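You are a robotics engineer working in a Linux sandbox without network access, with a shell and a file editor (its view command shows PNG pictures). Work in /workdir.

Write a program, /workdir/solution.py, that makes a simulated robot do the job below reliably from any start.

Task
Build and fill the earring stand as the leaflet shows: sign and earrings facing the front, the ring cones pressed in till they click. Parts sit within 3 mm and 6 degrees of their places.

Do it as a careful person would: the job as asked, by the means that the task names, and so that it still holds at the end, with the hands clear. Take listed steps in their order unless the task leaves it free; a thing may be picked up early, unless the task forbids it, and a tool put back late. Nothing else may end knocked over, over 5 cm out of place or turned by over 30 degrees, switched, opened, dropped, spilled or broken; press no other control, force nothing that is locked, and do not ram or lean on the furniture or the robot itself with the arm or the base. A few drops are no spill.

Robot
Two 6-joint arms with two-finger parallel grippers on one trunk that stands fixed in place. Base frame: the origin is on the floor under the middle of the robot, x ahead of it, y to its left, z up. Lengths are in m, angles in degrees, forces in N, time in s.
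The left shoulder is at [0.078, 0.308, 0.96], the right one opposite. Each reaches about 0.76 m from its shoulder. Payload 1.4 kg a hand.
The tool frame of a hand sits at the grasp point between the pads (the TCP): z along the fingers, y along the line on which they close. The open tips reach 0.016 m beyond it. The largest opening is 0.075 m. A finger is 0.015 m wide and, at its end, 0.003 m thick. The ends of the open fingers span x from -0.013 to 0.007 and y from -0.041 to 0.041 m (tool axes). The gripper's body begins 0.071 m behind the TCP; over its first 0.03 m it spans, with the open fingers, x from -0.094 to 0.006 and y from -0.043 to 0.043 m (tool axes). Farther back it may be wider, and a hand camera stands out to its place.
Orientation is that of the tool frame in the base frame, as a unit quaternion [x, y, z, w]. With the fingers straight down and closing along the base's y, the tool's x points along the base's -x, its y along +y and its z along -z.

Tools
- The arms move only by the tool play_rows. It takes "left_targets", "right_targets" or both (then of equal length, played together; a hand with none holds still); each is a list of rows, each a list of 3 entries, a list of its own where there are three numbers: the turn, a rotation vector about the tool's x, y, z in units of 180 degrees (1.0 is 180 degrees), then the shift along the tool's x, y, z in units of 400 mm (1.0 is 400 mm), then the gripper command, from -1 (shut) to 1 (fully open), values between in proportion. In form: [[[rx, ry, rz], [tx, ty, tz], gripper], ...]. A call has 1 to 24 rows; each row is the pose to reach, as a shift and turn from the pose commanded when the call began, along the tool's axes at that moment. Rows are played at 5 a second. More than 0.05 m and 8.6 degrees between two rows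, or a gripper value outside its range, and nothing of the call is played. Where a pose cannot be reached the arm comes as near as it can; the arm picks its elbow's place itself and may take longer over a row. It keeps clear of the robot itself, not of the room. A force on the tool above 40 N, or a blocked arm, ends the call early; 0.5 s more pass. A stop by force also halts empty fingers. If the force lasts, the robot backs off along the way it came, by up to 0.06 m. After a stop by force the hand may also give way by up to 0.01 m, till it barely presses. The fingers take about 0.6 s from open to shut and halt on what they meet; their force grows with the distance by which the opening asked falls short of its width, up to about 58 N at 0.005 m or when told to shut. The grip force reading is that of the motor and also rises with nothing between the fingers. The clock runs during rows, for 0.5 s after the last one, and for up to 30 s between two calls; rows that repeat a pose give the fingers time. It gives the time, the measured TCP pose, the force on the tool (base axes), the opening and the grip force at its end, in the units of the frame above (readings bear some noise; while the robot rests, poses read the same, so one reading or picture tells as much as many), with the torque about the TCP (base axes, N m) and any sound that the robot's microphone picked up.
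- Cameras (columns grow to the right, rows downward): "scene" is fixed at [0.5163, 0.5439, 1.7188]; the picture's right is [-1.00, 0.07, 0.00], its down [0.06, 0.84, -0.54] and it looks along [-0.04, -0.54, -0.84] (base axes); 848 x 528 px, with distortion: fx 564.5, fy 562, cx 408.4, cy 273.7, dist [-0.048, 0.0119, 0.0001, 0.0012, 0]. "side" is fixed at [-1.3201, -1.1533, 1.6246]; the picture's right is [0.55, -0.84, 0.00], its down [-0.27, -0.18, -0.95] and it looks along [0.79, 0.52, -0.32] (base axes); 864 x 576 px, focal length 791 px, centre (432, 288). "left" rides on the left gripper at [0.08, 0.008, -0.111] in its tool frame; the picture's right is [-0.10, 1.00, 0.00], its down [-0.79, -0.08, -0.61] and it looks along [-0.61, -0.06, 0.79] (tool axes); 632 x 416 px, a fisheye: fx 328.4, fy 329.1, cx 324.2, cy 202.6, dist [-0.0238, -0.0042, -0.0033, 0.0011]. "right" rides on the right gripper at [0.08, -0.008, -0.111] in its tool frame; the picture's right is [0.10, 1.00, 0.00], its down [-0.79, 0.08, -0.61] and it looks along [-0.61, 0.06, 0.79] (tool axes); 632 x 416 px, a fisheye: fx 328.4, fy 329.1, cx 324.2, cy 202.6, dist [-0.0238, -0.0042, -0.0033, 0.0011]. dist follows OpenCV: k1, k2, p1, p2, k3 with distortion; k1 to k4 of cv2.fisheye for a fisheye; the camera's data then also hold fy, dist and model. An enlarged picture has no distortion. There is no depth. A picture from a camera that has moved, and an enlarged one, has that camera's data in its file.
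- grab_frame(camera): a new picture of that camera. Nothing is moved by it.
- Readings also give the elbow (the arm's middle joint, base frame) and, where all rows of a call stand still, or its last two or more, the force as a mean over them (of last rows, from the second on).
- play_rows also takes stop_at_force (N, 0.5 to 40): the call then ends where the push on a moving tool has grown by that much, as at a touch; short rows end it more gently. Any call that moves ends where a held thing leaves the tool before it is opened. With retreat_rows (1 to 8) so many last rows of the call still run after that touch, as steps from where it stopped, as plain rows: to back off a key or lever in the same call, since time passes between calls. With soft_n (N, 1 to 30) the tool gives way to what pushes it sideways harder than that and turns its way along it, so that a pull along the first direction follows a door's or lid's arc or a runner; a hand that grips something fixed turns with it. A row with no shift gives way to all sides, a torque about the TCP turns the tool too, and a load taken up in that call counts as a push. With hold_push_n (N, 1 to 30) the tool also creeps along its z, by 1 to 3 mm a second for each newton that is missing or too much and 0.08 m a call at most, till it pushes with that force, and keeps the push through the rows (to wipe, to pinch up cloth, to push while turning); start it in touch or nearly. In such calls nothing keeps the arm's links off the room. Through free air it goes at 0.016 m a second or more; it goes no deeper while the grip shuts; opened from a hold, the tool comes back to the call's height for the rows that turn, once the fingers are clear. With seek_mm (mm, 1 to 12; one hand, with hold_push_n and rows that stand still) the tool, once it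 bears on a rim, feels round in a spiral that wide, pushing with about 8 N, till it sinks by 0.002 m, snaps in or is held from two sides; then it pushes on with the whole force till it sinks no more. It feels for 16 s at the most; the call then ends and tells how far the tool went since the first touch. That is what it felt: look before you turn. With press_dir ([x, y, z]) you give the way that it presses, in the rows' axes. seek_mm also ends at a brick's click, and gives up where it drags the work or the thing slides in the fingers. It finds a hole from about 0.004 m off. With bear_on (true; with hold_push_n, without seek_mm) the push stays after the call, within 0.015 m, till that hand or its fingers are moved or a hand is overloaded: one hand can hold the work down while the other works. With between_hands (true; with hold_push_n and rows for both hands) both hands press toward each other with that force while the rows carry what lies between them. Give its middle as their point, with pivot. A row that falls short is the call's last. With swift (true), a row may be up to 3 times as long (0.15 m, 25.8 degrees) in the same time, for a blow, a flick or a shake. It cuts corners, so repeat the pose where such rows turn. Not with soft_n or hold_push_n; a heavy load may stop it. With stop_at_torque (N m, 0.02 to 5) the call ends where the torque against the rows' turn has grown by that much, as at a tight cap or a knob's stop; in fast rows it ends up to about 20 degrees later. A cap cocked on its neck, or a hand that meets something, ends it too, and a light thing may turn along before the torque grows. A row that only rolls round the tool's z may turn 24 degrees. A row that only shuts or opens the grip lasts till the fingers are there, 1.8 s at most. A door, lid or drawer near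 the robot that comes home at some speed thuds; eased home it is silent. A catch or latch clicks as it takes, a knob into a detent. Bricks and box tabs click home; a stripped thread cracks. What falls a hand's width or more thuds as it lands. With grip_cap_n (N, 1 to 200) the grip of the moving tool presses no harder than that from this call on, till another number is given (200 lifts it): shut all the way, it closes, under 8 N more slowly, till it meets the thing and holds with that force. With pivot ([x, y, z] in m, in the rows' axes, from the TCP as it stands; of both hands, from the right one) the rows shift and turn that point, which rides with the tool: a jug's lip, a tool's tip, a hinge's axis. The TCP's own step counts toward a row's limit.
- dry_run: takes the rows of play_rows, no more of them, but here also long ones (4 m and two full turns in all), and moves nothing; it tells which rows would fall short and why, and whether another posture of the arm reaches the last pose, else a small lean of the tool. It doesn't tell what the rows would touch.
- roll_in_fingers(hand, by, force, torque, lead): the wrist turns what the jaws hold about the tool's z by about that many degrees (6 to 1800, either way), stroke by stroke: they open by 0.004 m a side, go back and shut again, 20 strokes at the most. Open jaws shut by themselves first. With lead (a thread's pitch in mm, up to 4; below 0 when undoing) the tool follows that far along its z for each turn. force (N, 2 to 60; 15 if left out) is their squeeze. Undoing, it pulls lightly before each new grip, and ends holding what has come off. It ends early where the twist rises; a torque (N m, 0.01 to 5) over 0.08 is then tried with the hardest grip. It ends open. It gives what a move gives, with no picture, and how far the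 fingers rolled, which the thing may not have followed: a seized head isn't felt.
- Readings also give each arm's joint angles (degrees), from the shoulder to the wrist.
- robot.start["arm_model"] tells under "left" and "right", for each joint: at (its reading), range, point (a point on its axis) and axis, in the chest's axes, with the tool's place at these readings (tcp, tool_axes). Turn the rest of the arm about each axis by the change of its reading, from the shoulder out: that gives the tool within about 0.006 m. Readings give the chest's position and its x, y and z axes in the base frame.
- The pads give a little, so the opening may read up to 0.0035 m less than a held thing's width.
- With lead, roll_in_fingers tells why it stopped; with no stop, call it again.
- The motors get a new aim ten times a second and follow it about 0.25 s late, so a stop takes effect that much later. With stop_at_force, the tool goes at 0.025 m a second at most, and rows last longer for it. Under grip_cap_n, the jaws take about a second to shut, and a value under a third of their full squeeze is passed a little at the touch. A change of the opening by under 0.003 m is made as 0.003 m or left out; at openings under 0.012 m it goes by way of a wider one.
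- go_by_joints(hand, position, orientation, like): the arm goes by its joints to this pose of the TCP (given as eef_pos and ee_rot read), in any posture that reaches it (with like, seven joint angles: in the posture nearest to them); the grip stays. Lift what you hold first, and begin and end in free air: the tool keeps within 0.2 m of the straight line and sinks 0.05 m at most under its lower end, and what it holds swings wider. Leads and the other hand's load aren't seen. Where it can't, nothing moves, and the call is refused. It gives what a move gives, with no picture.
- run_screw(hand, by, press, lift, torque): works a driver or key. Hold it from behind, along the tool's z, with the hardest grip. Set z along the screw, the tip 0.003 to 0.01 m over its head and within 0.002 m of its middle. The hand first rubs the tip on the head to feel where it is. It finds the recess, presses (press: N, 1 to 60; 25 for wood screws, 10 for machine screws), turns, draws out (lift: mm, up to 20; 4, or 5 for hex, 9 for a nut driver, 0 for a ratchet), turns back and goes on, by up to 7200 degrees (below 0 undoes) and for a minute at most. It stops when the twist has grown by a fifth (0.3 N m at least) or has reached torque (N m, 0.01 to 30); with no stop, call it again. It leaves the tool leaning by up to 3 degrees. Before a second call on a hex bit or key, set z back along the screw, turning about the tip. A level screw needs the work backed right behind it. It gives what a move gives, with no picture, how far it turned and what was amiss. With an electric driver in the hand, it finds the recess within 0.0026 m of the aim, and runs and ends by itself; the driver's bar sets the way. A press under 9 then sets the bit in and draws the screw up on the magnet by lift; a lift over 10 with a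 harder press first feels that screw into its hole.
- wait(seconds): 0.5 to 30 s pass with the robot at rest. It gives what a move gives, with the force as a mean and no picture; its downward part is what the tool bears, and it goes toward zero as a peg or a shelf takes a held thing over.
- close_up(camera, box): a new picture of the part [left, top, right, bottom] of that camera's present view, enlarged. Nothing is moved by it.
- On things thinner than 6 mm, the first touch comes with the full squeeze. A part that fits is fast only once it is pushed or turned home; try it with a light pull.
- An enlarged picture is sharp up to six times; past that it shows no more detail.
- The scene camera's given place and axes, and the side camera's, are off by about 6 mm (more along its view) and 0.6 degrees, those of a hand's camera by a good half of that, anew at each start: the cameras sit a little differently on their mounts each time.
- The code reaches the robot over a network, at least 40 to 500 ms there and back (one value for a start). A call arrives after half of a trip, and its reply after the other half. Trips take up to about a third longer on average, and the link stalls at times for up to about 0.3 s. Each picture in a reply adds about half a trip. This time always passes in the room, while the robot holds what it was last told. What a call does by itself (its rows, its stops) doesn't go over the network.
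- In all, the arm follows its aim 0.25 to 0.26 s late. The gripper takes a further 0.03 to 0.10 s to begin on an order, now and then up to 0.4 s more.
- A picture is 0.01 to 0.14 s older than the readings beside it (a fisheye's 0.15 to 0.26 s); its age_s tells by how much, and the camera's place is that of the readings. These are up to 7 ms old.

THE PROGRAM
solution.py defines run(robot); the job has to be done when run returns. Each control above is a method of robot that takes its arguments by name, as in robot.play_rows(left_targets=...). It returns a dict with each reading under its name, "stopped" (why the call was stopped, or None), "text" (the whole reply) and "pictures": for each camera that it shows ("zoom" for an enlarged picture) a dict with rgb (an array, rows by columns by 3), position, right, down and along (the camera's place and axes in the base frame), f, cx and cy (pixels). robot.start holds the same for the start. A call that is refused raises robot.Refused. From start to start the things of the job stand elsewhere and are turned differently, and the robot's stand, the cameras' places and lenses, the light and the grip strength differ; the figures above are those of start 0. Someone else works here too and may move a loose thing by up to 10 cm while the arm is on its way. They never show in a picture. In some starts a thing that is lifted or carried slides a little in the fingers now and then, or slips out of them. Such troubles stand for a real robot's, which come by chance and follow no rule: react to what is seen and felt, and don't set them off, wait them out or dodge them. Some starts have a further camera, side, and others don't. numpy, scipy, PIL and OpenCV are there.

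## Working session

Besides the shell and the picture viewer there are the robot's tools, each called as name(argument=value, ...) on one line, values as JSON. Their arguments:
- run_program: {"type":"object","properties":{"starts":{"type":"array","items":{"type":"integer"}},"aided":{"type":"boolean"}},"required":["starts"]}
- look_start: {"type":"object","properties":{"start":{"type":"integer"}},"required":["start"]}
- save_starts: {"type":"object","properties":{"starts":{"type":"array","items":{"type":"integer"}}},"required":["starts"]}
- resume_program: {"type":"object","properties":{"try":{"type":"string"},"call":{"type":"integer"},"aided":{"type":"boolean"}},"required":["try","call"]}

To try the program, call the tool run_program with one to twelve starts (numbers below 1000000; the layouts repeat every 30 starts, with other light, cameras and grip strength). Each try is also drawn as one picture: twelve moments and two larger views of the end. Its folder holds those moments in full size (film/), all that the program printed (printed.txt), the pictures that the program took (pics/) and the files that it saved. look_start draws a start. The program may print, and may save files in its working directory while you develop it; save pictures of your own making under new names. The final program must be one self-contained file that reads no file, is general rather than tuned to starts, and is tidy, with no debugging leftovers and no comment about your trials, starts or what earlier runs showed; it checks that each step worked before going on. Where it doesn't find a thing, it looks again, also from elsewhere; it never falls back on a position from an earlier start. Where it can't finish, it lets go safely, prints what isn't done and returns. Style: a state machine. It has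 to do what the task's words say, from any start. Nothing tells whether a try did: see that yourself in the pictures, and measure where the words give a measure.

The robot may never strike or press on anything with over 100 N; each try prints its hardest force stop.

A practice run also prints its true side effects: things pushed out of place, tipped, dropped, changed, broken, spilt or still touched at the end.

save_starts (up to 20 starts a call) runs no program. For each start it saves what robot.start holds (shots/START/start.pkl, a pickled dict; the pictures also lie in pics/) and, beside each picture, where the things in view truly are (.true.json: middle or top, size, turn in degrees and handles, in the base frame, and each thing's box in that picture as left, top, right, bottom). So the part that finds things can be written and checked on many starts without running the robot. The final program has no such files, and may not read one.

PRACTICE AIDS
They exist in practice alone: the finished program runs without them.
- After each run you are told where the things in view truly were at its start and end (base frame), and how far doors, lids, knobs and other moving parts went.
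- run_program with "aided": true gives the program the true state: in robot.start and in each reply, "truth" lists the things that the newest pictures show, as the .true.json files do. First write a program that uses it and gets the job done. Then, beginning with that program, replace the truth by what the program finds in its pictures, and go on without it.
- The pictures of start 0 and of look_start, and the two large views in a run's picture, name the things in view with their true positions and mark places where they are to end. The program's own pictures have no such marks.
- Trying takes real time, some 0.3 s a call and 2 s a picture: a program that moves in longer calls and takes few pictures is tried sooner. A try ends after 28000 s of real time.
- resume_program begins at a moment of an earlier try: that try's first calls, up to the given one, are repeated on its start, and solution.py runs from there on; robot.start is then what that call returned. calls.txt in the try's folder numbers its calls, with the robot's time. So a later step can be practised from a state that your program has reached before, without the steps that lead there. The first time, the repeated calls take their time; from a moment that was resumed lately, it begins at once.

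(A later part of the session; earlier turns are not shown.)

```bash
cd /workdir; cat src/e_bench.py
```

```text
# ---------------------------------------------------------------- the parts and the bench


Grip = namedtuple("Grip", "cost frame width room up")
Sweep = namedtuple("Sweep", "way offset beyond tilt drop")


@dataclass(eq=False)
class Kind:
    """A sort of part: how it is gripped, and how it is worked into its seat (mm, N, degrees)."""

    name: str
    shape: Shape
    grips: list
    hover: float                # the height from which the fingers come down on it
    spare_grips: list = ()      # grips that serve only to hold it out to the other hand
    tint: tuple = None          # its colour against the tray's grey felt
    rests: tuple = ()           # turns in which it can lie on level ground
    yaws: tuple = (0,)          # turns that leave it looking the same
    squeeze: float = 200
    depth: float = 0            # how far it sinks into its seat
    toe: tuple = (0, 0, 0)      # the point that feels for the seat
    ends: tuple = ((0, 0, 0),)  # points that must be down when it is home
    slack: float = 2.0          # by how much they may be up when it is let go
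    ledge: float = 8.0          # how far beside its seat the toe is safe from falling off
    down: float = 2.5
    sideways: float = 3.0
    sweeps: tuple = ()
    snap: float = 0             # the hardest push for a part that has to click
    pivot: float = 0.3          # how far it tends to turn in the fingers when it is pressed in

    def opening(self, width):
        """How far the fingers open to let go."""
        return width + 2 * self.grips[0].room

    @property
    def tactics(self):
        """The sweeps, and their mirror image for another try."""
        return [self.sweeps, tuple(sweep._replace(way=sweep.way * (1, -1, 1)) for sweep in self.sweeps)]

    def staged(self, shift, sweeps):
        """A pose in the seat's frame: the toe is shifted, and the part has the tilts of some sweeps."""
        toe = np.array(self.toe) * MM
        turn = sum((np.cross(EZ, sweep.way) * sweep.tilt * DEG for sweep in sweeps), np.zeros(3))
        return pose(toe + shift * MM, rot(turn)) @ pose(-toe)

    def heights(self, frame):
        """How high the ends are when the part has a pose in its seat's frame."""
        return apply(frame, np.array(self.ends) * MM)[:, 2] / MM - np.array(self.ends)[:, 2]

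    def offset(self, sweeps):
        """Where the toe touches down beside the seat."""
        return self.depth * EZ - sum(sweep.way * sweep.offset for sweep in sweeps)


def grips(width, room, options, rest=np.eye(3)):
    """Grips from above on a part that is turned as it rests, with so much room beside each open finger.

    Each option is a cost, a place, a yaw and a lean."""
    return [Grip(cost, pose(rotation=rest.T) @ at(*place, hand_turn(yaw, lean)), width, room, rest[2])
            for cost, place, yaw, lean in options]


def rail_grips(room, places, heights, cost=0):
    return grips(16, room, [(cost + abs(lean - 20) / 10 + abs(y) / 15 + (z - 21) * 1.2, (0, y, z), yaw, lean)
                            for yaw, y, z, lean in product((-90, 90), places, heights, (5, 20, 30, 40))])


BASE_KIND = Kind(
    "base", BASE,
    grips(23.7, 1.7, [(abs(lean - 25) / 10, (-10, side * 113.15, 8), 0, lean)
                      for side in (-1, 1) for lean in (25, 35, 45)]),
    hover=16, rests=(turned(0),))
CHEEK_KIND = Kind(
    "cheek", CHEEK,
    grips(6, 9, [(abs(lean - 42) / 6 + abs(x - 64) / 10, (x, 0, 36), 0, lean)
                 for x in (56, 64, 72) for lean in (42, 50, 58)]),
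    spare_grips=grips(6, 9, [(abs(lean - 70) / 20, (129, 0, 85), 180, lean) for lean in (55, 70, 85)]),
    hover=40, depth=TAB_DEPTH, toe=(104, 0, -TAB_DEPTH), ends=((24, 0, 0), (104, 0, 0)), slack=6.5,
    sweeps=(Sweep(EY, 3, 0, 6, 6), Sweep(EX, 3.5, 0, 4, 6)))
RAIL_KIND = Kind(
    "rail", RAIL,
    rail_grips(6, (0, -20, 20, -40, 40), (21, 25, 28.5)) + rail_grips(2, (0, -40, 40), (28,), cost=20),
    spare_grips=rail_grips(6, (-80, 80, -100, 100), (21, 25)) + grips(
        22, 6, [(abs(lean - 10) / 10 + abs(abs(y) - 70) / 15, (11, y, 12), yaw, lean)
                for y, yaw, lean in product((-55, -70, -82, 55, 70, 82), (-90, 90), (10, 25))], turned(90, EY)),
    hover=32, tint=(0.23, -0.19, -0.08), rests=(turned(0), turned(90, EY), turned(180, EY)), yaws=(0, 180),
    depth=STEP_NOTCH + RAIL_NOTCH, ends=((0, -CHEEK_Y, 0), (0, CHEEK_Y, 0)), slack=2.8, down=3.5,
    sweeps=(Sweep(-EX, 3, 0, 4, 6), Sweep(EY, 4, 9, 0, 5)))
SIGN_KIND = Kind(
    "sign", SIGN,
    grips(5, 8, [(abs(lean - 40) / 10 + 3 * (lean > 60) + abs(y - 45) / 15, (0, y, 36), -90, lean)
                 for y in (30, 45, 60, 75) for lean in (30, 40, 50, 56, 64)]),
    spare_grips=grips(5, 8, [(abs(lean - 40) / 10, (0, y, 33), 90, lean) for y in (-50, -70) for lean in (25, 40, 55)]),
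    hover=36, depth=FORK_DEPTH + SIGN_NOTCH, ends=((0, -CHEEK_Y, 0), (0, CHEEK_Y, 0)), slack=5, down=3,
    sideways=2.3, sweeps=(Sweep(-EX, 3, 0, 7, 18), Sweep(EY, 4, 28, 0, 9)))
CARD_KIND = Kind(
    "card", CARD,
    grips(44, 4.5, [(abs(lean - 42) / 10 + (z - 35) / 4, (-4, 0, z), 0, lean)
                    for z in (35, 41, 47) for lean in (42, 50, 58)]),
    hover=40, squeeze=15, depth=CARD_DEPTH, slack=5.5, ledge=4.3, down=1.5, sideways=1.5,
    sweeps=(Sweep(EX, 3.5, 0, 8, 6),), pivot=2)
CONE_KIND = Kind(
    "ring cone", CONE,
    grips(26, 5, [(abs(lean - 35) / 10 + abs(yaw) / 60, turned(yaw) @ (1 - lean / 5, 0, 20), yaw, lean)
                  for yaw in range(-75, 76, 15) for lean in (25, 32, 39, 46)]),
    hover=40, yaws=(0, 30, -30, 60, -60), depth=PEG, toe=(0, 0, -PEG), slack=4, down=3, sideways=2.5,
    sweeps=(Sweep(EY, 4, 0, 17, 4),), snap=22)

RESTING = spread((1.0, 1.0, 0.3), (0.4, 0.4, 0.5))
ASKEW = spread((1.5, 1.5, 1.5), (0.7, 2.0, 0.7))
OFFERED = spread((4, 4, 4), (1.2, 1.2, 1.2))
SEATED = spread((0.3, 0.3, 0.3), (0.8, 0.5, 0.2))
IN_HAND = spread((1.0, 0.3, 1.0), (0.5, 0.7, 0.5))
SLID = spread((5, 0.3, 5), (0.4, 4, 0.4))


class Part(Body):
    def __init__(self, kind, local, parent):
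        super().__init__(kind.shape, local, parent)
        self.kind, self.name, self.colour = kind, kind.name, None
        self.berths = [(parent, local)]  # where it has been or was to go

    def rest_on(self, parent, frame):
        self.parent, self.local = parent, inv(parent.frame) @ frame


class Bench:
    """What is known of the things on the table, and the looks and moves that depend on it."""

    WAYS = (0, 0), (40, 0), (80, 0), (120, 0), (160, 0), (60, 90), (200, 0), (130, 90), (250, 0), (220, 90)

    def __init__(self, kit, arms):
        self.arms = arms
        tray = self.tray = Body(TRAY, kit)
        self.furniture = [Body(TABLE, np.eye(4), tray), Body(TRUNK, np.eye(4))]
        self.base = Part(BASE_KIND, at(z=BASE_HEIGHT), tray)
        self.cheeks = [Part(CHEEK_KIND, at(-59, y, HOLDER_HEIGHT), tray) for y in (190, 245)]
        self.cones = [Part(CONE_KIND, at(x, 300, HOLDER_HEIGHT), tray) for x in (-22, 48)]
        self.sign = Part(SIGN_KIND, at(-2, 355, 3.5, turned(90)), tray)
        self.cards = [Part(CARD_KIND, at(x, y, 3), tray) for x in STRIPS_X for y in STRIPS_Y]
        self.rails = [Part(RAIL_KIND, np.eye(4), tray) for _ in range(3)]
        self.kit = [self.base, self.sign] + self.cheeks + self.cones + self.cards + self.rails
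        self.lost, self.shunned = list(self.rails), []
        for rail in self.rails:
            rail.berths.clear()

    @classmethod
    def seen_in(cls, view, arms):
        """The bench as a picture of the whole table shows it; None if it does not show the kit."""
        sight = Sight([view], Body(None, view.frame), no_screen)
        finder = Finder(sight, at(z=TABLE_HEIGHT + TRAY_HEIGHT), ((250, 750), (-600, 600)))
        for _, kit in finder.best(top_edges(TRAY, np.eye(4)), np.arange(-8, 8.1, 0.5), 2):
            bench, sight.camera.local = cls(kit, arms), view.frame
            doubts = {sight.camera: spread((6, 6, 10), (0.6, 0.6, 0.6)), bench.tray: spread((15, 15, 3), (0, 0, 1.5))}
            share, count = Fit([sight], bench.bodies, doubts, starts=400).agreement()
            if share > 0.45 and count > 150:
                return bench
        return None

    @property
    def parts(self):
        return [part for part in self.kit if part not in self.lost]

    @property
    def bodies(self):
        return [self.tray] + self.parts

    def lose(self, part):
        """Strikes a part, and all that it carries, off the list of known things."""
        missing = [other for other in self.parts if part in other.lineage()]
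        for other in missing:
            if self.tray in other.lineage():
                other.berths.append((other.parent, other.local))
        part.rest_on(self.tray, part.frame)
        self.lost += sorted(missing, key=lambda other: len(other.lineage()))

    def other_hands(self, arm):
        """The other hand as an obstacle while it holds something; an empty one makes way."""
        return [other.body for other in self.arms if other is not arm and other.load]

    def clearance(self, points, without=None, limit=25.0, arm=None):
        """How near (mm) the points come to anything on the table, or to anything in an arm's way."""
        bodies = self.bodies + self.furniture + (self.other_hands(arm) if arm else [])
        return min(body.shape.distance(apply(inv(body.frame), points), limit * MM)
                   for body in bodies if body is not without) / MM

    @staticmethod
    def hand_points(opening, load=None, grip=None):
        points = [PALM_POINTS, finger_points(round(opening))]
        return np.concatenate(points + ([] if load is None else [apply(inv(grip), load.shape.points)]))

    def room_for(self, arm, part, tool, opening, force=0.0, up=EZ):
        """By how many mm or degrees the open hand is clear of things and of its joints' ends, at a pose and over it."""
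        angles, margin = arm.posture(tool)
        room = min(margin, arm.posture(shifted(tool, max(part.kind.hover, part.kind.depth + 20) * MM * up))[1]) - 3
        points = self.hand_points(opening)
        if room > 0:
            pressing = arm.chain.forward(angles + arm.yielding(angles, tool[:3, 3], -force * EZ))
            room = min(room, TRUNK.distance(apply(pressing, points), 25 * MM) / MM - 3)
        for height in (0, 15, 30, 45):
            if room > 0:
                free = self.clearance(apply(shifted(tool, height * MM * up), points), part, arm=arm)
                room = min(room, free + 2 * (height == 0))
        return room

    def can_set(self, arm, place, force):
        """Whether a hand can press its load, as it holds it, into a place and let it go there."""
        part, grip = arm.load, arm.grip_pose()
        usual = any(gap(grip, other.frame)[0] < 32 * MM for other in part.kind.grips)
        return (usual and abs(grip[2, 1]) < 0.3 and grip[2, 2] < -0.3
                and self.room_for(arm, part, place @ grip, part.kind.opening(arm.width + 1), force) > 0)

    def room_to_enter(self, arm, part, place, grip, width, sweeps):
        """By how many mm or degrees the hand is clear when it sets a part down tilted beside a seat."""
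        tool = place @ part.kind.staged(part.kind.offset(sweeps), sweeps) @ grip
        return min(self.clearance(apply(tool, self.hand_points(width)), part) + 2, arm.posture(raised(tool, 12))[1])

    def choose_grip(self, arms, part, places, choices, reserve=0.0):
        """The arm, grip and place (out of some, each with a cost) that serve best for moving a part; None if none."""
        def stretch(arm, frame):
            return max(0.0, (1 if arm.side == "right" else -1) * frame[1, 3] - 0.05) * 20

        options = [(grip.cost + cost + abs(yaw) % 180 / 90 + stretch(arm, part.frame) + stretch(arm, place),
                    arm, yaw, grip, place) for yaw in part.kind.yaws for grip in choices
                   if part.frame[2, :3] @ turned(yaw) @ grip.up > 0.6 for cost, place in places for arm in arms]
        best, rooms = (math.inf, None), {}

        def room(arm, tool, opening, force, up):
            key = arm, tool.round(6).tobytes(), opening
            if key not in rooms:
                rooms[key] = self.room_for(arm, part, tool, opening, force, up)
            return rooms[key]

        for cost, arm, yaw, grip, place in sorted(options, key=lambda option: option[0]):
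            if cost >= best[0]:
                break
            start = part.frame @ at(rotation=turned(yaw))
            least = room(arm, start @ grip.frame, grip.width + 2 * grip.room, 0, start[:3, :3] @ grip.up) - reserve
            if least > 1:
                least = min(least, room(arm, place @ grip.frame, part.kind.opening(grip.width), part.kind.snap, EZ))
            if least > 1:
                entry = max(self.room_to_enter(arm, part, place, grip.frame, grip.width, sweeps)
                            for sweeps in part.kind.tactics)
                least = min(least, entry, part.shape.distance(apply(grip.frame, PALM_POINTS), 25 * MM) / MM)
            if least > 1:
                best = min(best, (cost + max(0, 20 / least - 3), (arm, yaw, grip, place)), key=lambda pair: pair[0])
        if best[1] is None:
            return None
        arm, yaw, grip, place = best[1]
        part.local = part.local @ at(rotation=turned(yaw))
        return arm, grip, place

    def meeting_places(self, part):
        """Poses in the air, each with a cost, in which one hand can hold a part out to the other."""
        middle = pose(-np.mean(part.shape.bounds, 0))
        tilts = [(0, EY)] + list(product((-40, -20, 20, 40), (EX, EY)))
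        return [(abs(tilt[0]) / 45 + abs(y) / 100 + abs(x - 380) / 50,
                 at(x, y, 950, turned(yaw) @ turned(*tilt)) @ middle)
                for x, y, yaw, tilt in product((340, 380, 420), (-70, 0, 70), range(0, 360, 45), tilts)]

    def choose_meeting(self, giver, taker, places, choices):
        """The giver's pose in which the taker can grip the load for one of some places; None if there is none."""
        part, grip, camera = giver.load, giver.grip_pose(), giver.camera.local
        tools = [(cost, place @ grip, giver.posture(place @ grip)[1]) for cost, place in self.meeting_places(part)]
        tools = [(cost + 60 / margin, tool) for cost, tool, margin in tools if margin > 8]
        try:
            for _, tool in sorted(tools, key=lambda pair: pair[0])[:100]:
                giver.camera.local = tool @ giver.mount
                points = apply(tool, self.hand_points(giver.width, part, grip))
                if self.clearance(points, part) > 24 and self.choose_grip([taker], part, places, choices, reserve=6):
                    return tool
        finally:
            giver.camera.local = camera
        return None

    def ground(self, points):
        """The height, in the tray's frame, of the level surface under all of the points; None if there is none."""
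        x, y, _ = (apply(inv(self.tray.frame), points) / MM).T
        if x.min() > -204 and x.max() < 119 and np.abs(y).max() < 397:
< truncated lines 283-308 >
...rn [place for place in places if all(gap(place, frame)[0] > 15 * MM for frame in taken)]

    def spots_for(self, arm):
        """Poses in which a hand's load, turned as it is, just touches the tray with room around it; the best first."""
        part, grip = arm.load, arm.grip_pose()
        rest = laid_down(part.shape, part.frame[:3, :3])
        points, places = self.hand_points(arm.width + 15, part, grip), []
        for x, y, yaw in product(range(-180, 60, 20), range(-380, 381, 20), (0, 45, -45, 90, -90)):
            place = self.tray.frame @ at(x, y, 0, turned(yaw)) @ rest
            if self.ground(apply(place, part.shape.points[::5])) == 0 and arm.posture(place @ grip)[1] > 5:
                if self.clearance(apply(raised(place @ grip, 12), points), part, 14) > 10:
                    shadow = apply(place, part.shape.points[::5]) * [1, 1, 0] + raised(self.tray.frame, 50)[2, 3] * EZ
                    room = self.clearance(shadow, part, 50)
                    places.append((abs(yaw) / 45 + gap(place, part.frame)[0] / 0.1 - room / 3, place))
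        return [place for _, place in sorted(places, key=lambda pair: pair[0])]

    def route(self, arm, start, goal, top, back):
        """Joint readings along a way that rises to a height, draws back, crosses over and comes down."""
        ends = []
        for tool in (start, goal):
            rise = max(0.0, top - tool[2, 3]) / MM
            frames = [raised(tool, height) for height in np.linspace(0, rise, int(rise / 30) + 2)]
            ends.append(frames + [shifted(frames[-1], -back * MM * EX)])
        low, high = arm.chain.limits + np.array([[2.0], [-2.0]]) * DEG
        corners = np.clip([arm.angles] + [arm.posture(tool)[0] for tool in ends[0][1:] + ends[1][::-1]], low, high)
        frames = [arm.chain.forward(angles) for angles in corners]
        lengths = np.cumsum([0] + [(gap(a, b) / (MM, DEG / 5)).max() + 1e-6 for a, b in zip(frames, frames[1:])])
        marks = lengths[-1] * (1 - np.cos(np.linspace(0, math.pi, int(lengths[-1] / 22) + 4))) / 2
        return np.column_stack([np.interp(marks, lengths, joint) for joint in corners.T])

    def travel(self, arm, goal, opening=None):
        """Takes the hand and its load to a pose by the lowest way that is clear."""
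        start = arm.tool
        points = self.hand_points(max(arm.opening, opening or 0), arm.load, arm.load and arm.grip_pose())
        at_ends = [self.clearance(apply(tool, points), arm.load, arm=arm) for tool in (start, goal)]
        lowest, best = min(start[2, 3], goal[2, 3]), (-math.inf, None)
        for lift, back in self.WAYS:
            path, spare = self.route(arm, start, goal, lowest + lift * MM, back), 0.0
            for angles in np.concatenate([path, (path[1:] + path[:-1]) / 2]):
                tool = arm.chain.forward(angles + arm.offset(angles))
                wanted = min(22, *(room - 2 + gap(tool, end)[0] / MM / 8 for room, end in zip(at_ends, (start, goal))))
                spare = min(spare, self.clearance(apply(tool, points), arm.load, arm=arm) - wanted)
                if spare < best[0]:
                    break
            best = max(best, (spare, path), key=lambda pair: pair[0])
            if spare >= 0:
                break
        arm.play(best[1][1:] + arm.slack, opening)
        arm.anchor()

    def fit_sight(self, arm, sight, doubts):
        """The best fit of a sight, with the doubts widened as far as need be, and its weakest agreement."""
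        camera_doubt, best = arm.camera_doubt(), None
        for scale in (1, 3, 8):
            widened = {arm.camera: camera_doubt * min(scale, 1.5), **{body: scale * doubts[body] for body in doubts}}
            fit = Fit([sight], self.bodies, widened, self.other_hands(arm), starts=1500 * min(scale, 4))
            weakest = min((share for share, count in map(fit.agreement, [None, *doubts]) if count > 12), default=0.0)
            if best is None or weakest > best[0] + 0.06:
                best = weakest, fit, fit.state
            fit.undo()
            if best[0] > (0.72 if scale == 1 and doubts else 0.5):
                break
        return best

    def look(self, arm, focus, doubts=None):
        """Fits the hand camera's place, and the given bodies' within their doubts, to new pictures."""
        for enough in (0.6, 0.0):
            sight = Sight(arm.pictures(focus), arm.camera, hand_screen(inv(arm.mount), arm.width), arm.grey)
            weakest, fit, state = self.fit_sight(arm, sight, doubts or {})
            if weakest >= enough:
                break
        if fit.agreement()[0] < 0.3:
            raise Trouble("the hand camera's picture does not match the bench")
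        fit.place(state)
        arm.learn()
        return fit

    def colour_credit(self, sights, part, frame):
        """From 0 to 1: how well the pictures have a part's colour where it would be in a pose."""
        if part.kind.tint is None:
            return 1.0
        core = apply(frame, (part.shape.points[::3] + np.mean(part.shape.bounds, 0)) / 2)
        colours = np.concatenate([colours_at(sight, core, self.resting(part)) - sight.grey for sight in sights])
        return min(1.0, likeness(colours, part.kind.tint).mean() / 0.6) ** 3 if len(colours) else 1.0

    def confirm(self, fit, part):
        """Gives a part up for lost if the pictures do not show it where they should; the base is left to a review."""
        share, count = fit.agreement(part)
        if share < 0.3 and count > 30:
            if part is not self.base:
                self.lose(part)
            raise Trouble(f"the {part.name} is not where it was")

    def resting(self, without=None):
        """The bodies that are not in a hand."""
        return [body for body in self.bodies if self.tray in body.lineage() and without not in body.lineage()]

    def refit(self, sights, part, doubt):
        """Fits one part, with all that it carries, to pictures whose cameras are known."""
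        carried_along = [body for body in self.bodies if part in body.lineage()]
        return Fit(sights, carried_along, {part: doubt}, self.resting(part), starts=400)

    def try_pose(self, sights, part, frame, doubt, starts=1500):
        """Fits a stand-in for a part, with all that it carries, around a pose. Gives the fit and the pose found."""
        probe = Body(part.shape, frame)
        riders = [Body(other.shape, inv(part.frame) @ other.frame, probe)
                  for other in self.kit if part in other.lineage()[1:]]
        return Fit(sights, [probe] + riders, {probe: doubt}, self.resting(part), starts=starts), probe.frame

    def apart(self, kind, frame):
        """From 0 to 1: how well a pose keeps off the parts of a kind, whose edges it might borrow in a picture."""
        middles = apply(frame, np.mean(kind.shape.boxes, 1))
        distances = [part.shape.distance(apply(inv(part.frame), middles), 25 * MM)
                     for part in self.parts if part.kind is kind]
        return max(0.0, min(distances, default=25 * MM)) / (25 * MM)

    def guesses(self, sight, part, region, count):
        """Where a picture has such a part's outline in a region of the tray's frame: level frames and poses on them."""
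        finder = Finder(sight, self.tray.frame, region, self.resting(part), part.kind.tint)
        for rest in (laid_down(part.shape, rotation) for rotation in part.kind.rests):
            edges, half_turn = top_edges(part.shape, rest), 180 in part.kind.yaws
            for score, place in finder.best(edges, range(0, 180 if half_turn else 360, 2), count):
                if score > 0.12 * length_of(edges):
                    yield place, rest
                    if half_turn and abs(rest[2, 2]) < 0.5:
                        yield place @ at(rotation=turned(180)), rest

    def search(self, sights, part, regions, count):
        """Poses in which the pictures show such a part, each with its evidence, the best one first."""
        found = []
        for sight, region in zip(sights, regions):
            for (level, rest), askew in product(self.guesses(sight, part, region, count), (0, 1)):
                ray = apply(inv(level), sight.camera.frame[:3, 3])
                doubt = spread((2 + askew, 2, 1), (1 + 3 * askew, 1 + 8 * askew, 1))
                doubt = np.column_stack([doubt, np.r_[ray / ray[2] * 8 * MM, 0, 0, 0]])
                fit, frame = self.try_pose(sights, part, level @ rest, carried(doubt, rest), 400 + 800 * askew)
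                if fit.convincing and -3 < self.clearance(apply(frame, part.shape.points), part) < 6:
                    found.append((fit.evidence * (1 - 0.1 * askew) * self.colour_credit(sights, part, frame), frame))
        return sorted(found, key=lambda pair: -pair[0])

    def search_nearby(self, sight, part):
        """Makes sure that a loose part is where it is thought to be, and not a little aside or on another side."""
        middle = apply(part.local, np.mean(part.shape.bounds, 0)) / MM
        found = self.search([sight], part, [[(value - 120, value + 120) for value in middle[:2]]], 1)
        own = self.refit([sight], part, RESTING).evidence * self.colour_credit([sight], part, part.frame)
        evidence, frame = found[0] if found else (0.0, part.frame)
        self.note("nearby %.0f" % own, evidence, part, None)
        shift = math.dist(*(apply(place, np.mean(part.shape.bounds, 0)) for place in (frame, part.frame))) / MM
        otherwise = evidence > 1.1 * own + 4 and (shift > 4 or frame[:3, 2] @ part.frame[:3, 2] < 0.9)
        if otherwise:
            part.rest_on(self.tray, frame)
        if max(own, evidence) < 8 or (otherwise and shift > 15):
            self.lose(part)
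            raise Trouble(f"the {part.name} is not where it was")
        if otherwise:
            raise Moved(f"the {part.name} lies otherwise than it did")

    def search_hand(self, sight, arm):
        """Finds the load again after it has slid or turned between the fingers, from where it was last seen clearly."""
        part, grip, before = arm.load, arm.grip_pose(), arm.load.local
        down, trials = -arm.tool[2, :3] * (1, 0, 1), []
        for angle, fall in product(range(-54, 55, 9), (0, 12, 24)):
            part.local = inv(arm.mount) @ at(*fall * down, turned(angle, EY)) @ arm.mount @ arm.last_seen
            fit = Fit([sight], [part], {part: carried(SLID, inv(arm.grip_pose()))}, starts=400)
            if part.shape.distance(apply(arm.grip_pose(), finger_points(0)), 4 * MM) < 4 * MM:
                trials.append((fit.evidence, part.local))
        part.local = before
        evidence, local = max(trials, key=lambda pair: pair[0], default=(0, before))
        own = Fit([sight], [part], {part: carried(IN_HAND / 4, inv(grip))}, starts=100)
        self.note("hand", evidence, Body(part.shape, inv(before) @ local), own)
        if evidence > own.evidence + 0.1 * own.agreement()[1] + 3:
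            part.local = local

    def review(self, sights, enough):
        """Checks every part against pictures from above, and looks for those that are not in their places."""
        for part in self.resting()[1:]:
            if part not in self.lost:
                before, fit = part.local, self.refit(sights, part, 2 * RESTING)
                share, count = fit.agreement()
                self.note("review", share, part, fit)
                if count < 30 or share < 0.4 or gap(before, part.local)[0] < 2.5 * MM:
                    fit.undo()
                if count >= 30 and share < 0.4:
                    self.lose(part)
        middles = [apply(inv(self.tray.frame), sight.camera.frame[:3, 3])[1] / MM for sight in sights]
        regions = [((-250, 200), (max(y - 260, -600), min(y + 260, 600))) for y in middles]
        lying = {}
        for part in list(self.lost):
            if part.kind not in lying:
                count = 1 + sum(other.kind is part.kind for other in self.lost)
                lying[part.kind] = self.search(sights, part, regions, count) if part.kind.rests else []
            found = [(evidence, self.tray, frame) for evidence, frame in lying[part.kind]]
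            found += self.in_berths(sights, part)
            found = [(evidence * self.apart(part.kind, frame), parent, frame) for evidence, parent, frame in found]
            evidence, parent, frame = max(found, key=lambda option: option[0], default=(0, None, None))
            self.note("found?", evidence, part, None)
            if evidence > enough:
                part.rest_on(parent, frame)
                self.lost.remove(part)
                self.note("found", evidence, part, None)

    def in_berths(self, sights, part):
        """Evidence, support and pose for each earlier place of a part in which the pictures show it, maybe askew."""
        found = []
        for (parent, local), scale in product(part.berths[:1] + part.berths[1:][-3:], (1, 6)):
            if parent not in self.lost:
                doubt = scale * spread((0.7, 0.7, 0.5), (1.5, 1.5, 0.5))
                fit, frame = self.try_pose(sights, part, parent.frame @ local, doubt)
                self.note("berth " + part.name, scale, Body(part.shape, frame), fit)
                if fit.convincing:
                    credit = self.colour_credit(sights, part, frame) * (1.3 if scale == 1 else 1.0)
                    found.append((fit.evidence * credit, parent, frame))
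        return found

    def check_side(self, sight, part):
        """Makes sure that a rail that was taken up from its side is held out with its slots on top."""
        before, middle = part.local, pose(np.mean(part.shape.bounds, 0))
        evidence = []
        for local in (before @ middle @ at(rotation=turned(180, EY)) @ inv(middle), before):
            part.local = local
            evidence.append((Fit([sight], [part], {part: RESTING}, starts=400).evidence, local))
        part.local = max(evidence, key=lambda pair: pair[0])[1]
        self.note("side", evidence[0][0] - evidence[1][0], part, None)
        if part.local is not before:
            raise Moved(f"the {part.name} is held the other way up")

    def grey_in(self, sight):
        """The colour that the tray's felt has in a picture."""
        felt = np.array([(x, y, 0) for x in range(-195, -95, 10) for y in range(-390, 391, 10)]) * MM
        return np.median(colours_at(sight, apply(self.tray.frame, felt), self.bodies), 0)

    def read_colours(self, sight):
        """Tells the colour of each card whose face a picture shows."""
        face = np.array([(-1.2, y, z) for y in range(-18, 19, 3) for z in range(16, 55, 3)]) * MM
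        for card in self.cards:
            if card.colour is None and card not in self.lost:
                colours = colours_at(sight, apply(card.frame, face), self.bodies) - sight.grey
                if len(colours) > 25 and np.ptp(np.median(colours, 0)) > 0.12:
                    card.colour = ("red", "green", "blue")[np.median(colours, 0).argmax()]
```

```bash
cd /workdir; sed -n 1,330p src/f_job.py
```

```text
# ---------------------------------------------------------------- handling


class Hands:
    """The skills that the job is made of."""

    def __init__(self, arms, bench):
        self.arms, self.bench = arms, bench

    def go_home(self, arm):
        home = at(230, 470 if arm.side == "left" else -470, 1020, hand_turn(0, 10))
        if gap(arm.tool, home)[0] > 60 * MM:
            self.bench.travel(arm, home)

    def make_way_for(self, arm):
        for other in self.arms:
            if other is not arm:
                self.go_home(other)

    def overlook(self, arm, ahead, aside, height, lean):
        """Looks at the tray from a place above it (mm from its middle), and returns what the camera saw."""
        self.make_way_for(arm)
        x, y, z = self.bench.tray.frame[:3, 3] / MM + (ahead, aside * (1 if arm.side == "left" else -1), height)
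        tools = [at(np.clip(x, 255 + max(2 * lean, 0), 450), y, z + higher, hand_turn(0, lean + more))
                 for higher in (0, 40, 80) for more in range(0, 25, 3)]
        points = self.bench.hand_points(75, arm.load, arm.load and arm.grip_pose())
        for tool in tools:
            if arm.posture(tool)[1] > 2 and self.bench.clearance(apply(tool, points), arm.load) > 15:
                break
        self.bench.travel(arm, tool, None if arm.load else 75)
        if not len(arm.sights):
            arm.find_mount(arm.pictures() + [View(arm.robot.start["pictures"][arm.side])])
        sight = self.bench.look(arm, None).sights[0]
        arm.grey = self.bench.grey_in(sight)
        sight = sight._replace(camera=Body(None, arm.camera.frame), grey=arm.grey)
        self.bench.read_colours(sight)
        return sight

    def approach(self, arm, target, look, point, tolerance, opening=None):
        """Brings the hand to a pose that is measured anew with each look, till a point is near enough to its place."""
        if not self.bench.other_hands(arm):
            self.make_way_for(arm)
        height = next((h for h in (45, 30, 20) if arm.posture(raised(target(), h))[1] > 2.5), 12)
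        self.bench.travel(arm, raised(target(), height), opening)
        look()
        for _ in range(6):
            aimed = target()
            arm.land(aimed)
            look()
            arm.correct(aimed, 0.9)
            error = difference(arm.tool @ inv(target()) @ pose(point()), pose(point()))
            self.note("hover", error)
            if np.abs(error[:2]).max() < tolerance * MM and np.abs(error[3:]).max() < 0.7 * tolerance * DEG:
                return
            if error[2] > 10 * MM:
                break
        if np.abs(error[:3]).max() > 6 * MM:
            raise Trouble(f"the {arm.side} hand does not get to its place")

    def seize(self, arm, part, grip):
        """Looks at a part from just above it, and closes the fingers on it."""
        kind, planned, shares = part.kind, part.frame, []
        handed = self.bench.tray not in part.lineage()

        def point():
            return (part.frame @ grip.frame)[:3, 3]

        def hover():
            return part.frame @ at(*grip.up * kind.hover) @ grip.frame

        def look_at_handed():
            fit = self.bench.look(arm, point(), {part.parent: OFFERED / (1 + len(shares))})
            shares.append(fit.agreement(part)[0])
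            if kind is RAIL_KIND and len(shares) == 1:
                self.bench.check_side(fit.sights[0], part)
            if shares[-1] < 0.3:
                raise Trouble(f"the {part.name} is not seen in the other hand")

        def look():
            fit = self.bench.look(arm, point(), {part: RESTING if part.frame[2, 2] > math.cos(3 * DEG) else ASKEW})
            shares.append(fit.agreement(part)[0])
            if part.parent is self.bench.tray and kind.rests and (len(shares) == 1 or shares[-1] < shares[-2] - 0.12):
                self.bench.search_nearby(fit.sights[0], part)
            self.bench.confirm(fit, part)
            if (gap(part.frame, planned) > (8 * MM, 6 * DEG)).any():
                raise Moved(f"the {part.name} has moved")

        self.approach(arm, hover, look_at_handed if handed else look, point, min(2.0, grip.room / 2),
                      grip.width + 2 * grip.room)
        if not handed:
            part.berths.append((part.parent, part.local))
        arm.slide(part.frame @ grip.frame)
        arm.set_grip(0, kind.squeeze)
        self.note("grip %.1f" % arm.width, difference(arm.tool, part.frame @ grip.frame))
        if abs(arm.width - grip.width + 1) > 3.5:
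            raise Trouble(f"the fingers did not close on the {part.name}")
        arm.hold(part, grip.frame)

    def look_at_load(self, arm, focus, scale, doubts=None, pivot=0.0):
        """Measures how the load sits in the hand, and where the bodies are that it has to meet."""
        part, before = arm.load, arm.grip_pose()
        if arm.width < arm.held_width / 2:
            raise Trouble(f"the {part.name} has slipped out")
        doubt = np.hstack([scale * IN_HAND, spread(turn=(0, pivot, 0))])
        fit = self.bench.look(arm, focus, {part: carried(doubt, inv(before)), **(doubts or {})})
        if fit.agreement(part)[0] < 0.62:
            self.bench.search_hand(fit.sights[0], arm)
        else:
            arm.last_seen = part.local
        if doubts:
            self.bench.confirm(fit, self.bench.base)
        if (gap(arm.grip_pose(), before) > (8 * MM, 8 * DEG)).any():
            raise Moved(f"the {part.name} has slid in the fingers")

    def lift(self, arm):
        """Draws a part up. The arm is led as if it bore some newtons, or it would pull askew and jam the part."""
        part, start, point = arm.load, arm.load.frame, arm.grip_pose()[:3, 3]
        for force in (2.3, 5, 1):
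            arm.push(start, point, force * EZ, 2)
            arm.push(raised(start, part.kind.depth + 2), point, force * EZ, 5)
            self.note("lifted", difference(part.frame, start))
            if part.frame[2, 3] - start[2, 3] > 0.7 * part.kind.depth * MM:
                arm.push(raised(start, part.kind.depth + 14), point, force * EZ, 3)
                return self.look_at_load(arm, part.frame[:3, 3], 1.0)
            arm.push(start, point, -1 * EZ, 5)
        self.release(arm, part.berths[-1][0])
        raise Trouble(f"the {part.name} is stuck")

    def release(self, arm, support):
        part, opening = arm.load, arm.load.kind.opening(arm.width + 1)
        arm.relax()
        part.rest_on(support, part.frame)
        arm.load = None
        arm.set_grip(opening)
        arm.slide(raised(arm.tool, part.kind.hover), 6)

    def draw_back(self, arm):
        """Takes an empty hand away from the other one."""
        with suppress(Trouble):
            arm.slide(arm.tool @ at(z=-45), 6)
        self.go_home(arm)

    def pass_over(self, giver, taker, grip):
        """The taker grips the part that the giver holds out, and the giver draws back from it."""
        part = giver.load
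        self.seize(taker, part, grip)
        giver.load = None
        giver.set_grip(part.kind.opening(giver.width + 1))
        self.draw_back(giver)
        self.look_at_load(taker, part.frame[:3, 3], 1.0)

    def set_down(self, arm, place):
        part = arm.load
        self.approach(arm, lambda: raised(place, 8) @ arm.grip_pose(), lambda: self.look_at_load(arm, None, 0.4),
                      lambda: place[:3, 3], 4.0)
        arm.push(raised(place, -3), np.zeros(3), np.zeros(3), 6)
        arm.push(pose(part.frame[:3, 3], place[:3, :3]), np.zeros(3), -2 * EZ, 3)
        self.release(arm, self.bench.tray)
        part.rest_on(self.bench.tray, pose(np.r_[part.frame[:2, 3], place[2, 3]], place[:3, :3]))

    def lay_aside(self, arm):
        """Lowers the load, as it is held, onto a free spot and lets it go there."""
        part, grip = arm.load, arm.grip_pose()
        places = self.bench.spots_for(arm)
        if not places:
            raise Trouble(f"there is no room to put the {part.name} down")
        self.bench.travel(arm, raised(places[0], 30) @ grip)
        arm.slide(places[0] @ grip)
        self.release(arm, self.bench.tray)
        with suppress(Trouble):
            arm.slide(raised(arm.tool, 50), 6)

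    def draw(self, arm, place):
        """Draws the held base over the tray. It trails the grip at its side, and the soft arm falls short."""
        base, start, slack = arm.load, arm.load.frame, arm.slack
        side = np.sign(arm.grip_pose()[1, 3])
        beyond = place @ at(-4, -4 * side, 0, turned(-1.8 * side))
        count = int(gap(start, place)[0] / (12 * MM)) + 1
        for share in np.minimum(np.arange(1, count + 3) / count, 1):
            aimed = blend(start, beyond, share) @ arm.grip_pose()
            arm.play(np.linspace(arm.command, arm.drive(aimed), 5)[1:])
            arm.correct(aimed, 0.6, 12)
        arm.slack = slack
        self.release(arm, self.bench.tray)
        base.rest_on(self.bench.tray, pose(np.r_[base.frame[:2, 3], place[2, 3]], rot(rotvec(base.frame) * EZ)))
        self.bench.look(arm, None, {base: spread((4, 4, 0), (0, 0, 2))})

    def insert(self, arm, seat, doubts, sweeps):
        """Sets the held part down tilted beside its seat, slides it till it catches, rights it and presses it home.

        Tells whether it went in."""
        part, kind = arm.load, arm.load.kind
        toe = np.array(kind.toe) * MM

        def stage(shift, tilted):
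            return seat() @ kind.staged(shift, tilted)

        def toe_offset():
            return (apply(inv(seat()) @ part.frame, toe) - toe) / MM

        def past(sweep):
            return toe_offset() @ sweep.way > sweep.beyond + kind.ledge and toe_offset()[2] > kind.depth - 3

        def missed(sweep):
            """The toe may only seem to have run past the seat, where the part has turned in the fingers."""
            if past(sweep):
                look(2 * kind.pivot)
                self.trace.append("L" + str(toe_offset().round(1)))
            return past(sweep)

        def highest():
            return kind.heights(inv(seat()) @ part.frame).max()

        def push(shift, tilted, sideways, rows):
            arm.push(stage(shift, tilted), toe, seat()[:3, :3] @ (sideways - kind.down * EZ), rows)
            self.trace.append(str(((apply(inv(seat()) @ part.frame, toe) - toe) / MM).round(1)))

        def slide(sweep, later):
            aside = -sum(other.way * other.offset for other in later)
            count = max(3, round((sweep.offset + sweep.beyond) / 3))
            caught = max(min(kind.slack - 2, 3), min(highest(), sweep.drop + 5) - 0.5 * sweep.drop)
            for step in range(1, count + 1):
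                along = step / count * (sweep.offset + sweep.beyond) - sweep.offset
                force = sweep.way * kind.sideways * min(step / 3, 1)
                push(aside + along * sweep.way + toe_offset()[2] * EZ, [sweep, *later], force, 4)
                if missed(sweep):
                    return False
                if sweep.beyond and highest() < caught:
                    break
            lower = max(sum(other.drop for other in later), toe_offset()[2] - sweep.drop)
            push(aside + 0.6 * along * sweep.way + lower * EZ, later, sweep.way * kind.sideways / 2, 7)
            return not missed(sweep)

        def look(pivot=0.0):
            self.look_at_load(arm, apply(seat(), toe), 0.4, doubts, pivot)

        def press():
            push(np.zeros(3), [], np.zeros(3), 5)
            arm.push(seat(), np.mean(kind.ends, 0) * MM, -1.5 * kind.down * EZ, 4)
            arm.push(part.frame, toe, -0.5 * EZ, 3)
            look(kind.pivot)
            self.note(" ".join(self.trace) + "\n      pressed", difference(inv(seat()) @ part.frame, np.eye(4)))
            self.trace.clear()
            return highest()

        start = kind.offset(sweeps)
        self.approach(arm, lambda: stage(start + 5 * EZ, sweeps) @ arm.grip_pose(), look, lambda: apply(seat(), toe),
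                      tolerance=1.3)
        arm.push(stage(start - 2 * EZ, sweeps), toe, np.zeros(3), 7)
        self.trace = []
        push(start, sweeps, np.zeros(3), 3)
        if not all(slide(sweep, sweeps[index + 1:]) for index, sweep in enumerate(sweeps)):
            self.note(" ".join(self.trace) + "\n      pressed MISSED", np.r_[toe_offset() * MM, 0, 0, 0])
            return False
        last, left = sweeps[-1], press()
        for sign in (-1, 1, -1):
            if kind.slack < left < kind.depth - max(2, sweeps[0].drop - 3):
                slide(last._replace(way=sign * last.way, offset=0), [])
                left = press()
        return left <= kind.slack and np.abs(toe_offset()[:2]).max() < kind.ledge + 2

    def seat_load(self, arm, seat, doubts):
        """Inserts the held part; if it does not go in, lifts it and tries again."""
        part, kind = arm.load, arm.load.kind
        rooms = [self.bench.room_to_enter(arm, part, seat(), arm.grip_pose(), arm.width, way) for way in kind.tactics]
        tactics = [way for way, room in zip(kind.tactics, rooms) if room >= min(5, max(rooms))]
        for sweeps in (tactics * 3)[:3]:
            if self.insert(arm, seat, doubts, sweeps):
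                return
            self.note("FAILED", np.zeros(6))
            arm.push(raised(seat(), kind.depth + 8), arm.grip_pose()[:3, 3], 3 * EZ, 7)
        raise Trouble(f"the {part.name} does not go in")

    def click_in(self, arm, seat):
        """Presses harder and harder till the held part is heard to snap in."""
        for force in (8, 11, 14, 18, 22, 27, 31):
            if "snap" not in arm.heard:
                arm.push(seat, np.zeros(3), -force * EZ, 4, strict=False)
                self.note("press %d %s" % (force, arm.heard), difference(arm.load.frame, seat))
        arm.push(seat, np.zeros(3), -1 * EZ, 4, strict=False)
        return "snap" in arm.heard


# ---------------------------------------------------------------- the job

CARD_ROWS = {"top": ("red", "green", "blue"), "middle": ("blue", "red", "green"), "bottom": ("green", "blue", "red")}
WORKING_DISTANCE = 0.42
VIEWPOINTS = [[(-210, aside, 230, -9) for aside in (110, 350)], [(-130, aside, 240, 5) for aside in (30, 230, 430)]]


@dataclass(eq=False)
class Seat:
    """A place on the stand, in the frame of the base or of the part in another seat, with the part that is in it."""

    name: str
    kind: Kind
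    local: np.ndarray
    support: object = None
    colour: str = None
    part: Part = None

    def takes(self, part):
        return part.kind is self.kind and part.colour == self.colour


def leaflet():
    """The seats in the order in which the leaflet fills them."""
    sides = (("right", -1), ("left", 1))
    cheeks = [Seat(f"{name} cheek", CHEEK_KIND, at(CHEEK_X, side * CHEEK_Y)) for name, side in sides]
    rails = [Seat(f"{name} rail", RAIL_KIND, at(CHEEK_X + x, 0, z - STEP_NOTCH - RAIL_NOTCH))
             for name, (x, z) in zip(CARD_ROWS, STEPS[::-1])]
    sign = Seat("sign", SIGN_KIND, at(CHEEK_X + FORK[0], 0, FORK[1] - FORK_DEPTH - SIGN_NOTCH))
    slots = [at(0, place * CARD_PITCH, RAIL_HEIGHT - CARD_DEPTH) for place in (-1, 0, 1)]
    cards = [Seat(f"{colour} card of the {name} row", CARD_KIND, slot, rail, colour)
             for rail, name in zip(rails, CARD_ROWS) for slot, colour in zip(slots, CARD_ROWS[name])]
    cones = [Seat(f"{name} ring cone", CONE_KIND, at(HOLE_X, side * HOLE_Y)) for name, side in sides]
    return cheeks + rails + [sign] + cards + cones


class Job:
    """The state machine: each state is a method that returns the next one."""

    PATIENCE = 8

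    def __init__(self, robot):
        self.robot, self.faults = robot, (Trouble, robot.Refused, np.linalg.LinAlgError)
        self.arms = [Arm(robot, side) for side in ("left", "right")]
        self.seats = leaflet()
```

```bash
cd /workdir; sed -n 330,610p src/f_job.py
```

```text
        self.seats = leaflet()
        self.bench = self.hands = None
        self.arm = self.part = self.grip = self.place = self.places = self.seat = self.then = None
        self.troubles = self.plans = self.most_filled = 0
        self.inspected = self.regrip = False

    def run(self):
        state = self.locate_kit
        while state:
            try:
                state = state()
            except self.faults as trouble:
                print(f"{state.__name__}: {trouble}")
                self.hands.note("TROUBLE " + str(trouble), np.zeros(6))
                self.troubles += 1
                if self.troubles > self.PATIENCE:
                    state = self.give_up
                elif isinstance(trouble, Moved):
                    state = self.plan
                else:
                    self.regrip, state = state == self.fit_in, self.recover

    def locate_kit(self):
        for camera in ("scene", "side", "left", "right") * 2:
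            if camera in self.robot.start["pictures"]:
                self.bench = Bench.seen_in(View(self.robot.grab_frame(camera=camera)["pictures"][camera]), self.arms)
                if self.bench:
                    self.hands = Hands(self.arms, self.bench)
                    return self.calibrate
        print("The kit is not found; nothing is done.")
        return None

    def calibrate(self):
        for arm in self.arms:
            self.hands.go_home(arm)
        for arm in self.arms:
            self.hands.overlook(arm, -170, 230, 200, 25)
        return self.survey

    def survey(self):
        """Checks the whole bench from above, and from more places if a part is missing or troubles pile up."""
        sights = []
        for viewpoints, enough in zip(VIEWPOINTS, (55, 15)):
            sights += [self.hands.overlook(arm, *viewpoint) for arm in self.arms[::-1] for viewpoint in viewpoints]
            if self.troubles < 3 or viewpoints is VIEWPOINTS[-1]:
                self.bench.review(sights, enough)
                if not self.bench.lost:
                    break
        for seat in self.seats:
            if seat.part and not self.sits_well(seat, seat.part, leeway=1.7):
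                seat.part = None
        if self.bench.lost:
            raise Trouble(f"a {self.bench.lost[0].name} is not found")
        return self.plan

    def support_of(self, seat):
        return seat.support.part if seat.support else self.bench.base

    def is_ready(self, seat):
        """Whether what a seat is made of is in place."""
        if seat.kind in (RAIL_KIND, SIGN_KIND):
            return all(other.part for other in self.seats if other.kind is CHEEK_KIND)
        return self.support_of(seat) is not None

    def sits_well(self, seat, part, leeway=1.0):
        """A part that is down at its seat's height is held in place sideways, more closely than pictures can tell."""
        if part in self.bench.lost or part.parent is not self.support_of(seat):
            return False
        off = inv(seat.local) @ part.local
        if leeway == 1 or np.abs(off[:3, 3]).max() > 2.5 * MM: self.hands.note("sits " + seat.name, difference(off, np.eye(4)))
        return (np.abs(part.kind.heights(off)).max() < leeway * 3.5 and np.abs(off[:2, 3]).max() < part.kind.ledge * MM
                and off[2, 2] > math.cos(leeway * 7 * DEG))

    def working_place(self):
        """Where the base has to lie for the arms to reach all of its seats."""
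        kit = self.bench.tray.frame
        wanted = apply(inv(kit), (WORKING_DISTANCE, 0.02, kit[2, 3])) / MM
        return kit @ at(np.clip(wanted[0], -110, 0), np.clip(wanted[1], -12, 33), BASE_HEIGHT)

    def go_on(self, arm, places, then):
        """Goes on with a part that is in a hand: to one of some places if the grip allows it, else to a new grip."""
        bench, part = self.bench, arm.load
        self.arm, self.part, self.places = arm, part, places
        direct = [(place, part.kind.snap, then) for _, place in places]
        detours = [(place, 0, self.restock) for place in bench.free_stock(part)]
        if part.kind.rests:
            detours += [(place, 0, self.park) for _, place in bench.free_places(part, bench.base)]
        for self.place, force, state in detours + direct if self.regrip else direct + detours:
            if bench.can_set(arm, self.place, force):
                return state
        return self.hand_over if places else self.put_down

    def begin(self, part, places, then):
        """Sets out to take a part to one of some places, if need be by a detour; None if no grip serves."""
        bench, kind = self.bench, part.kind
        for arm in self.arms:
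            if arm.load is part:
                return self.go_on(arm, places, then)
        choice = bench.choose_grip(self.arms, part, places, kind.grips)
        if choice is None and kind is RAIL_KIND:
            choice = bench.choose_grip(self.arms, part, bench.free_places(part, bench.base), kind.grips)
            then = self.park
        if choice is None:
            choice = bench.choose_grip(self.arms, part, bench.meeting_places(part), kind.spare_grips)
            then = self.plan
        if choice is None:
            return None
        self.part, self.then, (self.arm, self.grip, self.place) = part, then, choice
        self.hands.note("===== %s %s %s %s" % (self.then.__name__, part.name, self.arm.side, self.grip.frame[:3, 2]), np.r_[self.place[:3, 3], self.grip.frame[:3, 3] / MM * DEG])
        return self.fetch

    def bring_base(self):
        """Clears the base's way of rails, then draws it to where the arms can work on it."""
        bench, place = self.bench, self.working_place()
        lane = Body(Shape().solid((-110, -140, -30), (200, 140, 30)), place)
        held = [arm.load for arm in self.arms if arm.load]
        rails = [rail for rail in bench.rails
                 if lane.shape.distance(apply(inv(place) @ rail.frame, RAIL.points), MM) < 0]
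        for rail in held or rails:
            state = self.begin(rail, bench.free_places(rail, lane), self.park)
            if state:
                return state
        state = not rails and self.begin(bench.base, [(0, place)], self.draw_base)
        if not state:
            for rail in rails:
                bench.lose(rail)
            raise Trouble("the base cannot be drawn nearer")
        return state

    def plan(self):
        """Chooses the next part and its way, in the leaflet's order."""
        bench, held = self.bench, [arm.load for arm in self.arms if arm.load]
        self.plans += 1
        if self.plans > 3 * self.PATIENCE:
            return self.give_up
        begun = any(seat.part for seat in self.seats) or any(part.kind is not RAIL_KIND for part in held)
        if not begun and bench.base.frame[0, 3] > self.working_place()[0, 3] + 20 * MM:
            return self.bring_base
        empty = [seat for seat in self.seats if seat.part is None]
        if not empty:
            return self.finish if self.inspected else self.inspect
        self.inspected = False
        spare = [part for part in bench.parts if all(seat.part is not part for seat in self.seats)]
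        if held:
            empty = [seat for seat in empty if seat.takes(held[0]) and self.is_ready(seat)]
            if not empty:
                return self.begin(held[0], [], None)
        seat = self.seat = empty[0]
        place = self.support_of(seat).frame @ seat.local
        for part in held or sorted(spare, key=lambda part: gap(part.frame, place)[0] > 30 * MM):
            state = seat.takes(part) and self.begin(part, [(0, place)], self.fit_in)
            if state:
                return state
        for part in filter(seat.takes, spare):
            bench.lose(part)
        raise Trouble(f"no grip serves for the {seat.name}")

    def put_down(self):
        for arm in self.arms:
            if arm.load:
                self.hands.lay_aside(arm)
        return self.survey

    def fetch(self):
        self.regrip = False
        self.hands.seize(self.arm, self.part, self.grip)
        if self.part is not self.bench.base:
            self.hands.lift(self.arm)
        return self.then

    def hand_over(self):
        """The other hand takes the part: with a grip for its place if it can, else just to hold it out again."""
        bench, part = self.bench, self.part
        giver, taker = self.arm, self.arms[1 - self.arms.index(self.arm)]
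        self.hands.make_way_for(giver)
        for wishes in ((self.places, part.kind.grips), (bench.meeting_places(part), part.kind.spare_grips)):
            meeting = bench.choose_meeting(giver, taker, *wishes)
            if meeting is not None:
                break
        else:
            raise Trouble(f"the {part.name} sits badly in the hand")
        bench.travel(giver, meeting)
        choice = bench.choose_grip([taker], part, *wishes, reserve=3)
        if choice is None:
            raise Trouble(f"the {taker.side} hand cannot take the {part.name} over")
        self.hands.note("===== take %s" % choice[1].frame[:3, 2], np.r_[meeting[:3, 3], choice[1].frame[:3, 3] / MM * DEG])
        self.hands.pass_over(giver, taker, choice[1])
        return self.plan

    def restock(self):
        """Puts a part that sits badly in the hand back into the stock, to be gripped anew."""
        self.hands.seat_load(self.arm, lambda: self.place, {})
        self.hands.release(self.arm, self.bench.tray)
        self.part.rest_on(self.bench.tray, self.place)
        self.bench.confirm(self.bench.look(self.arm, self.place[:3, 3], {self.part: RESTING}), self.part)
        return self.plan

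    def park(self):
        """Sets a part down; a place where that does not work is shunned from then on."""
        self.bench.shunned.append(self.place)
        self.hands.set_down(self.arm, self.place)
        self.bench.shunned.pop()
        self.bench.confirm(self.bench.look(self.arm, self.part.frame[:3, 3], {self.part: RESTING}), self.part)
        return self.plan

    def draw_base(self):
        self.hands.draw(self.arm, self.place)
        self.hands.note("base", difference(self.bench.base.frame, self.place))
        return self.plan

    def fit_in(self):
        arm, part, support = self.arm, self.part, self.support_of(self.seat)

        def seat():
            return support.frame @ self.seat.local

        doubts = {self.bench.base: RESTING / 2}
        doubts.update({other.part: SEATED for other in self.seats if other.part and other.kind is CHEEK_KIND})
        doubts.setdefault(support, SEATED)
        part.berths.append((support, self.seat.local))
        arm.heard = ""
        self.hands.seat_load(arm, seat, doubts)
        if part.kind.snap and not self.hands.click_in(arm, seat()):
            raise Trouble(f"the {self.seat.name} does not click")
        self.hands.release(arm, support)
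        part.local = self.seat.local
        self.bench.confirm(self.bench.look(arm, part.frame[:3, 3], {**doubts, part: RESTING}), part)
        if not self.sits_well(self.seat, part):
            raise Moved(f"the {self.seat.name} does not sit well")
        self.seat.part = part
        filled = sum(seat.part is not None for seat in self.seats)
        if filled > self.most_filled:
            self.most_filled, self.troubles, self.plans = filled, 0, 0
        return self.plan

    def inspect(self):
        self.inspected = True
        return self.survey

    def ease_off(self, arm):
        """Takes a hand off whatever it touches; a part that is no longer in its fingers has to be found again."""
        arm.slack = np.zeros(6)
        arm.relax()
        if arm.load is self.bench.base:
            self.hands.release(arm, self.bench.tray)
        elif arm.load and arm.width < arm.held_width / 2:
            self.bench.lose(arm.load)
            arm.load = None
        if arm.load is None and arm.opening == 0:
            arm.set_grip(arm.width + 10)
        if arm.load is None and gap(*(hand.tool for hand in self.arms))[0] < 250 * MM:
            self.hands.draw_back(arm)

    def recover(self):
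        for arm in self.arms:
            self.ease_off(arm)
        return self.survey if all(len(arm.sights) for arm in self.arms) else self.calibrate

    def give_up(self):
        for arm in sorted(self.arms, key=lambda arm: arm.load is not None):
            try:
                self.ease_off(arm)
                if arm.load:
                    self.hands.lay_aside(arm)
                self.hands.go_home(arm)
            except self.faults as trouble:
                print(f"give_up: {trouble}")
        empty = [seat.name for seat in self.seats if seat.part is None]
        print("Not done: " + (", ".join(empty) or "the last check") + ".")

    def finish(self):
        for arm in self.arms:
            self.hands.go_home(arm)
        print("The earring stand is built and filled.")
```

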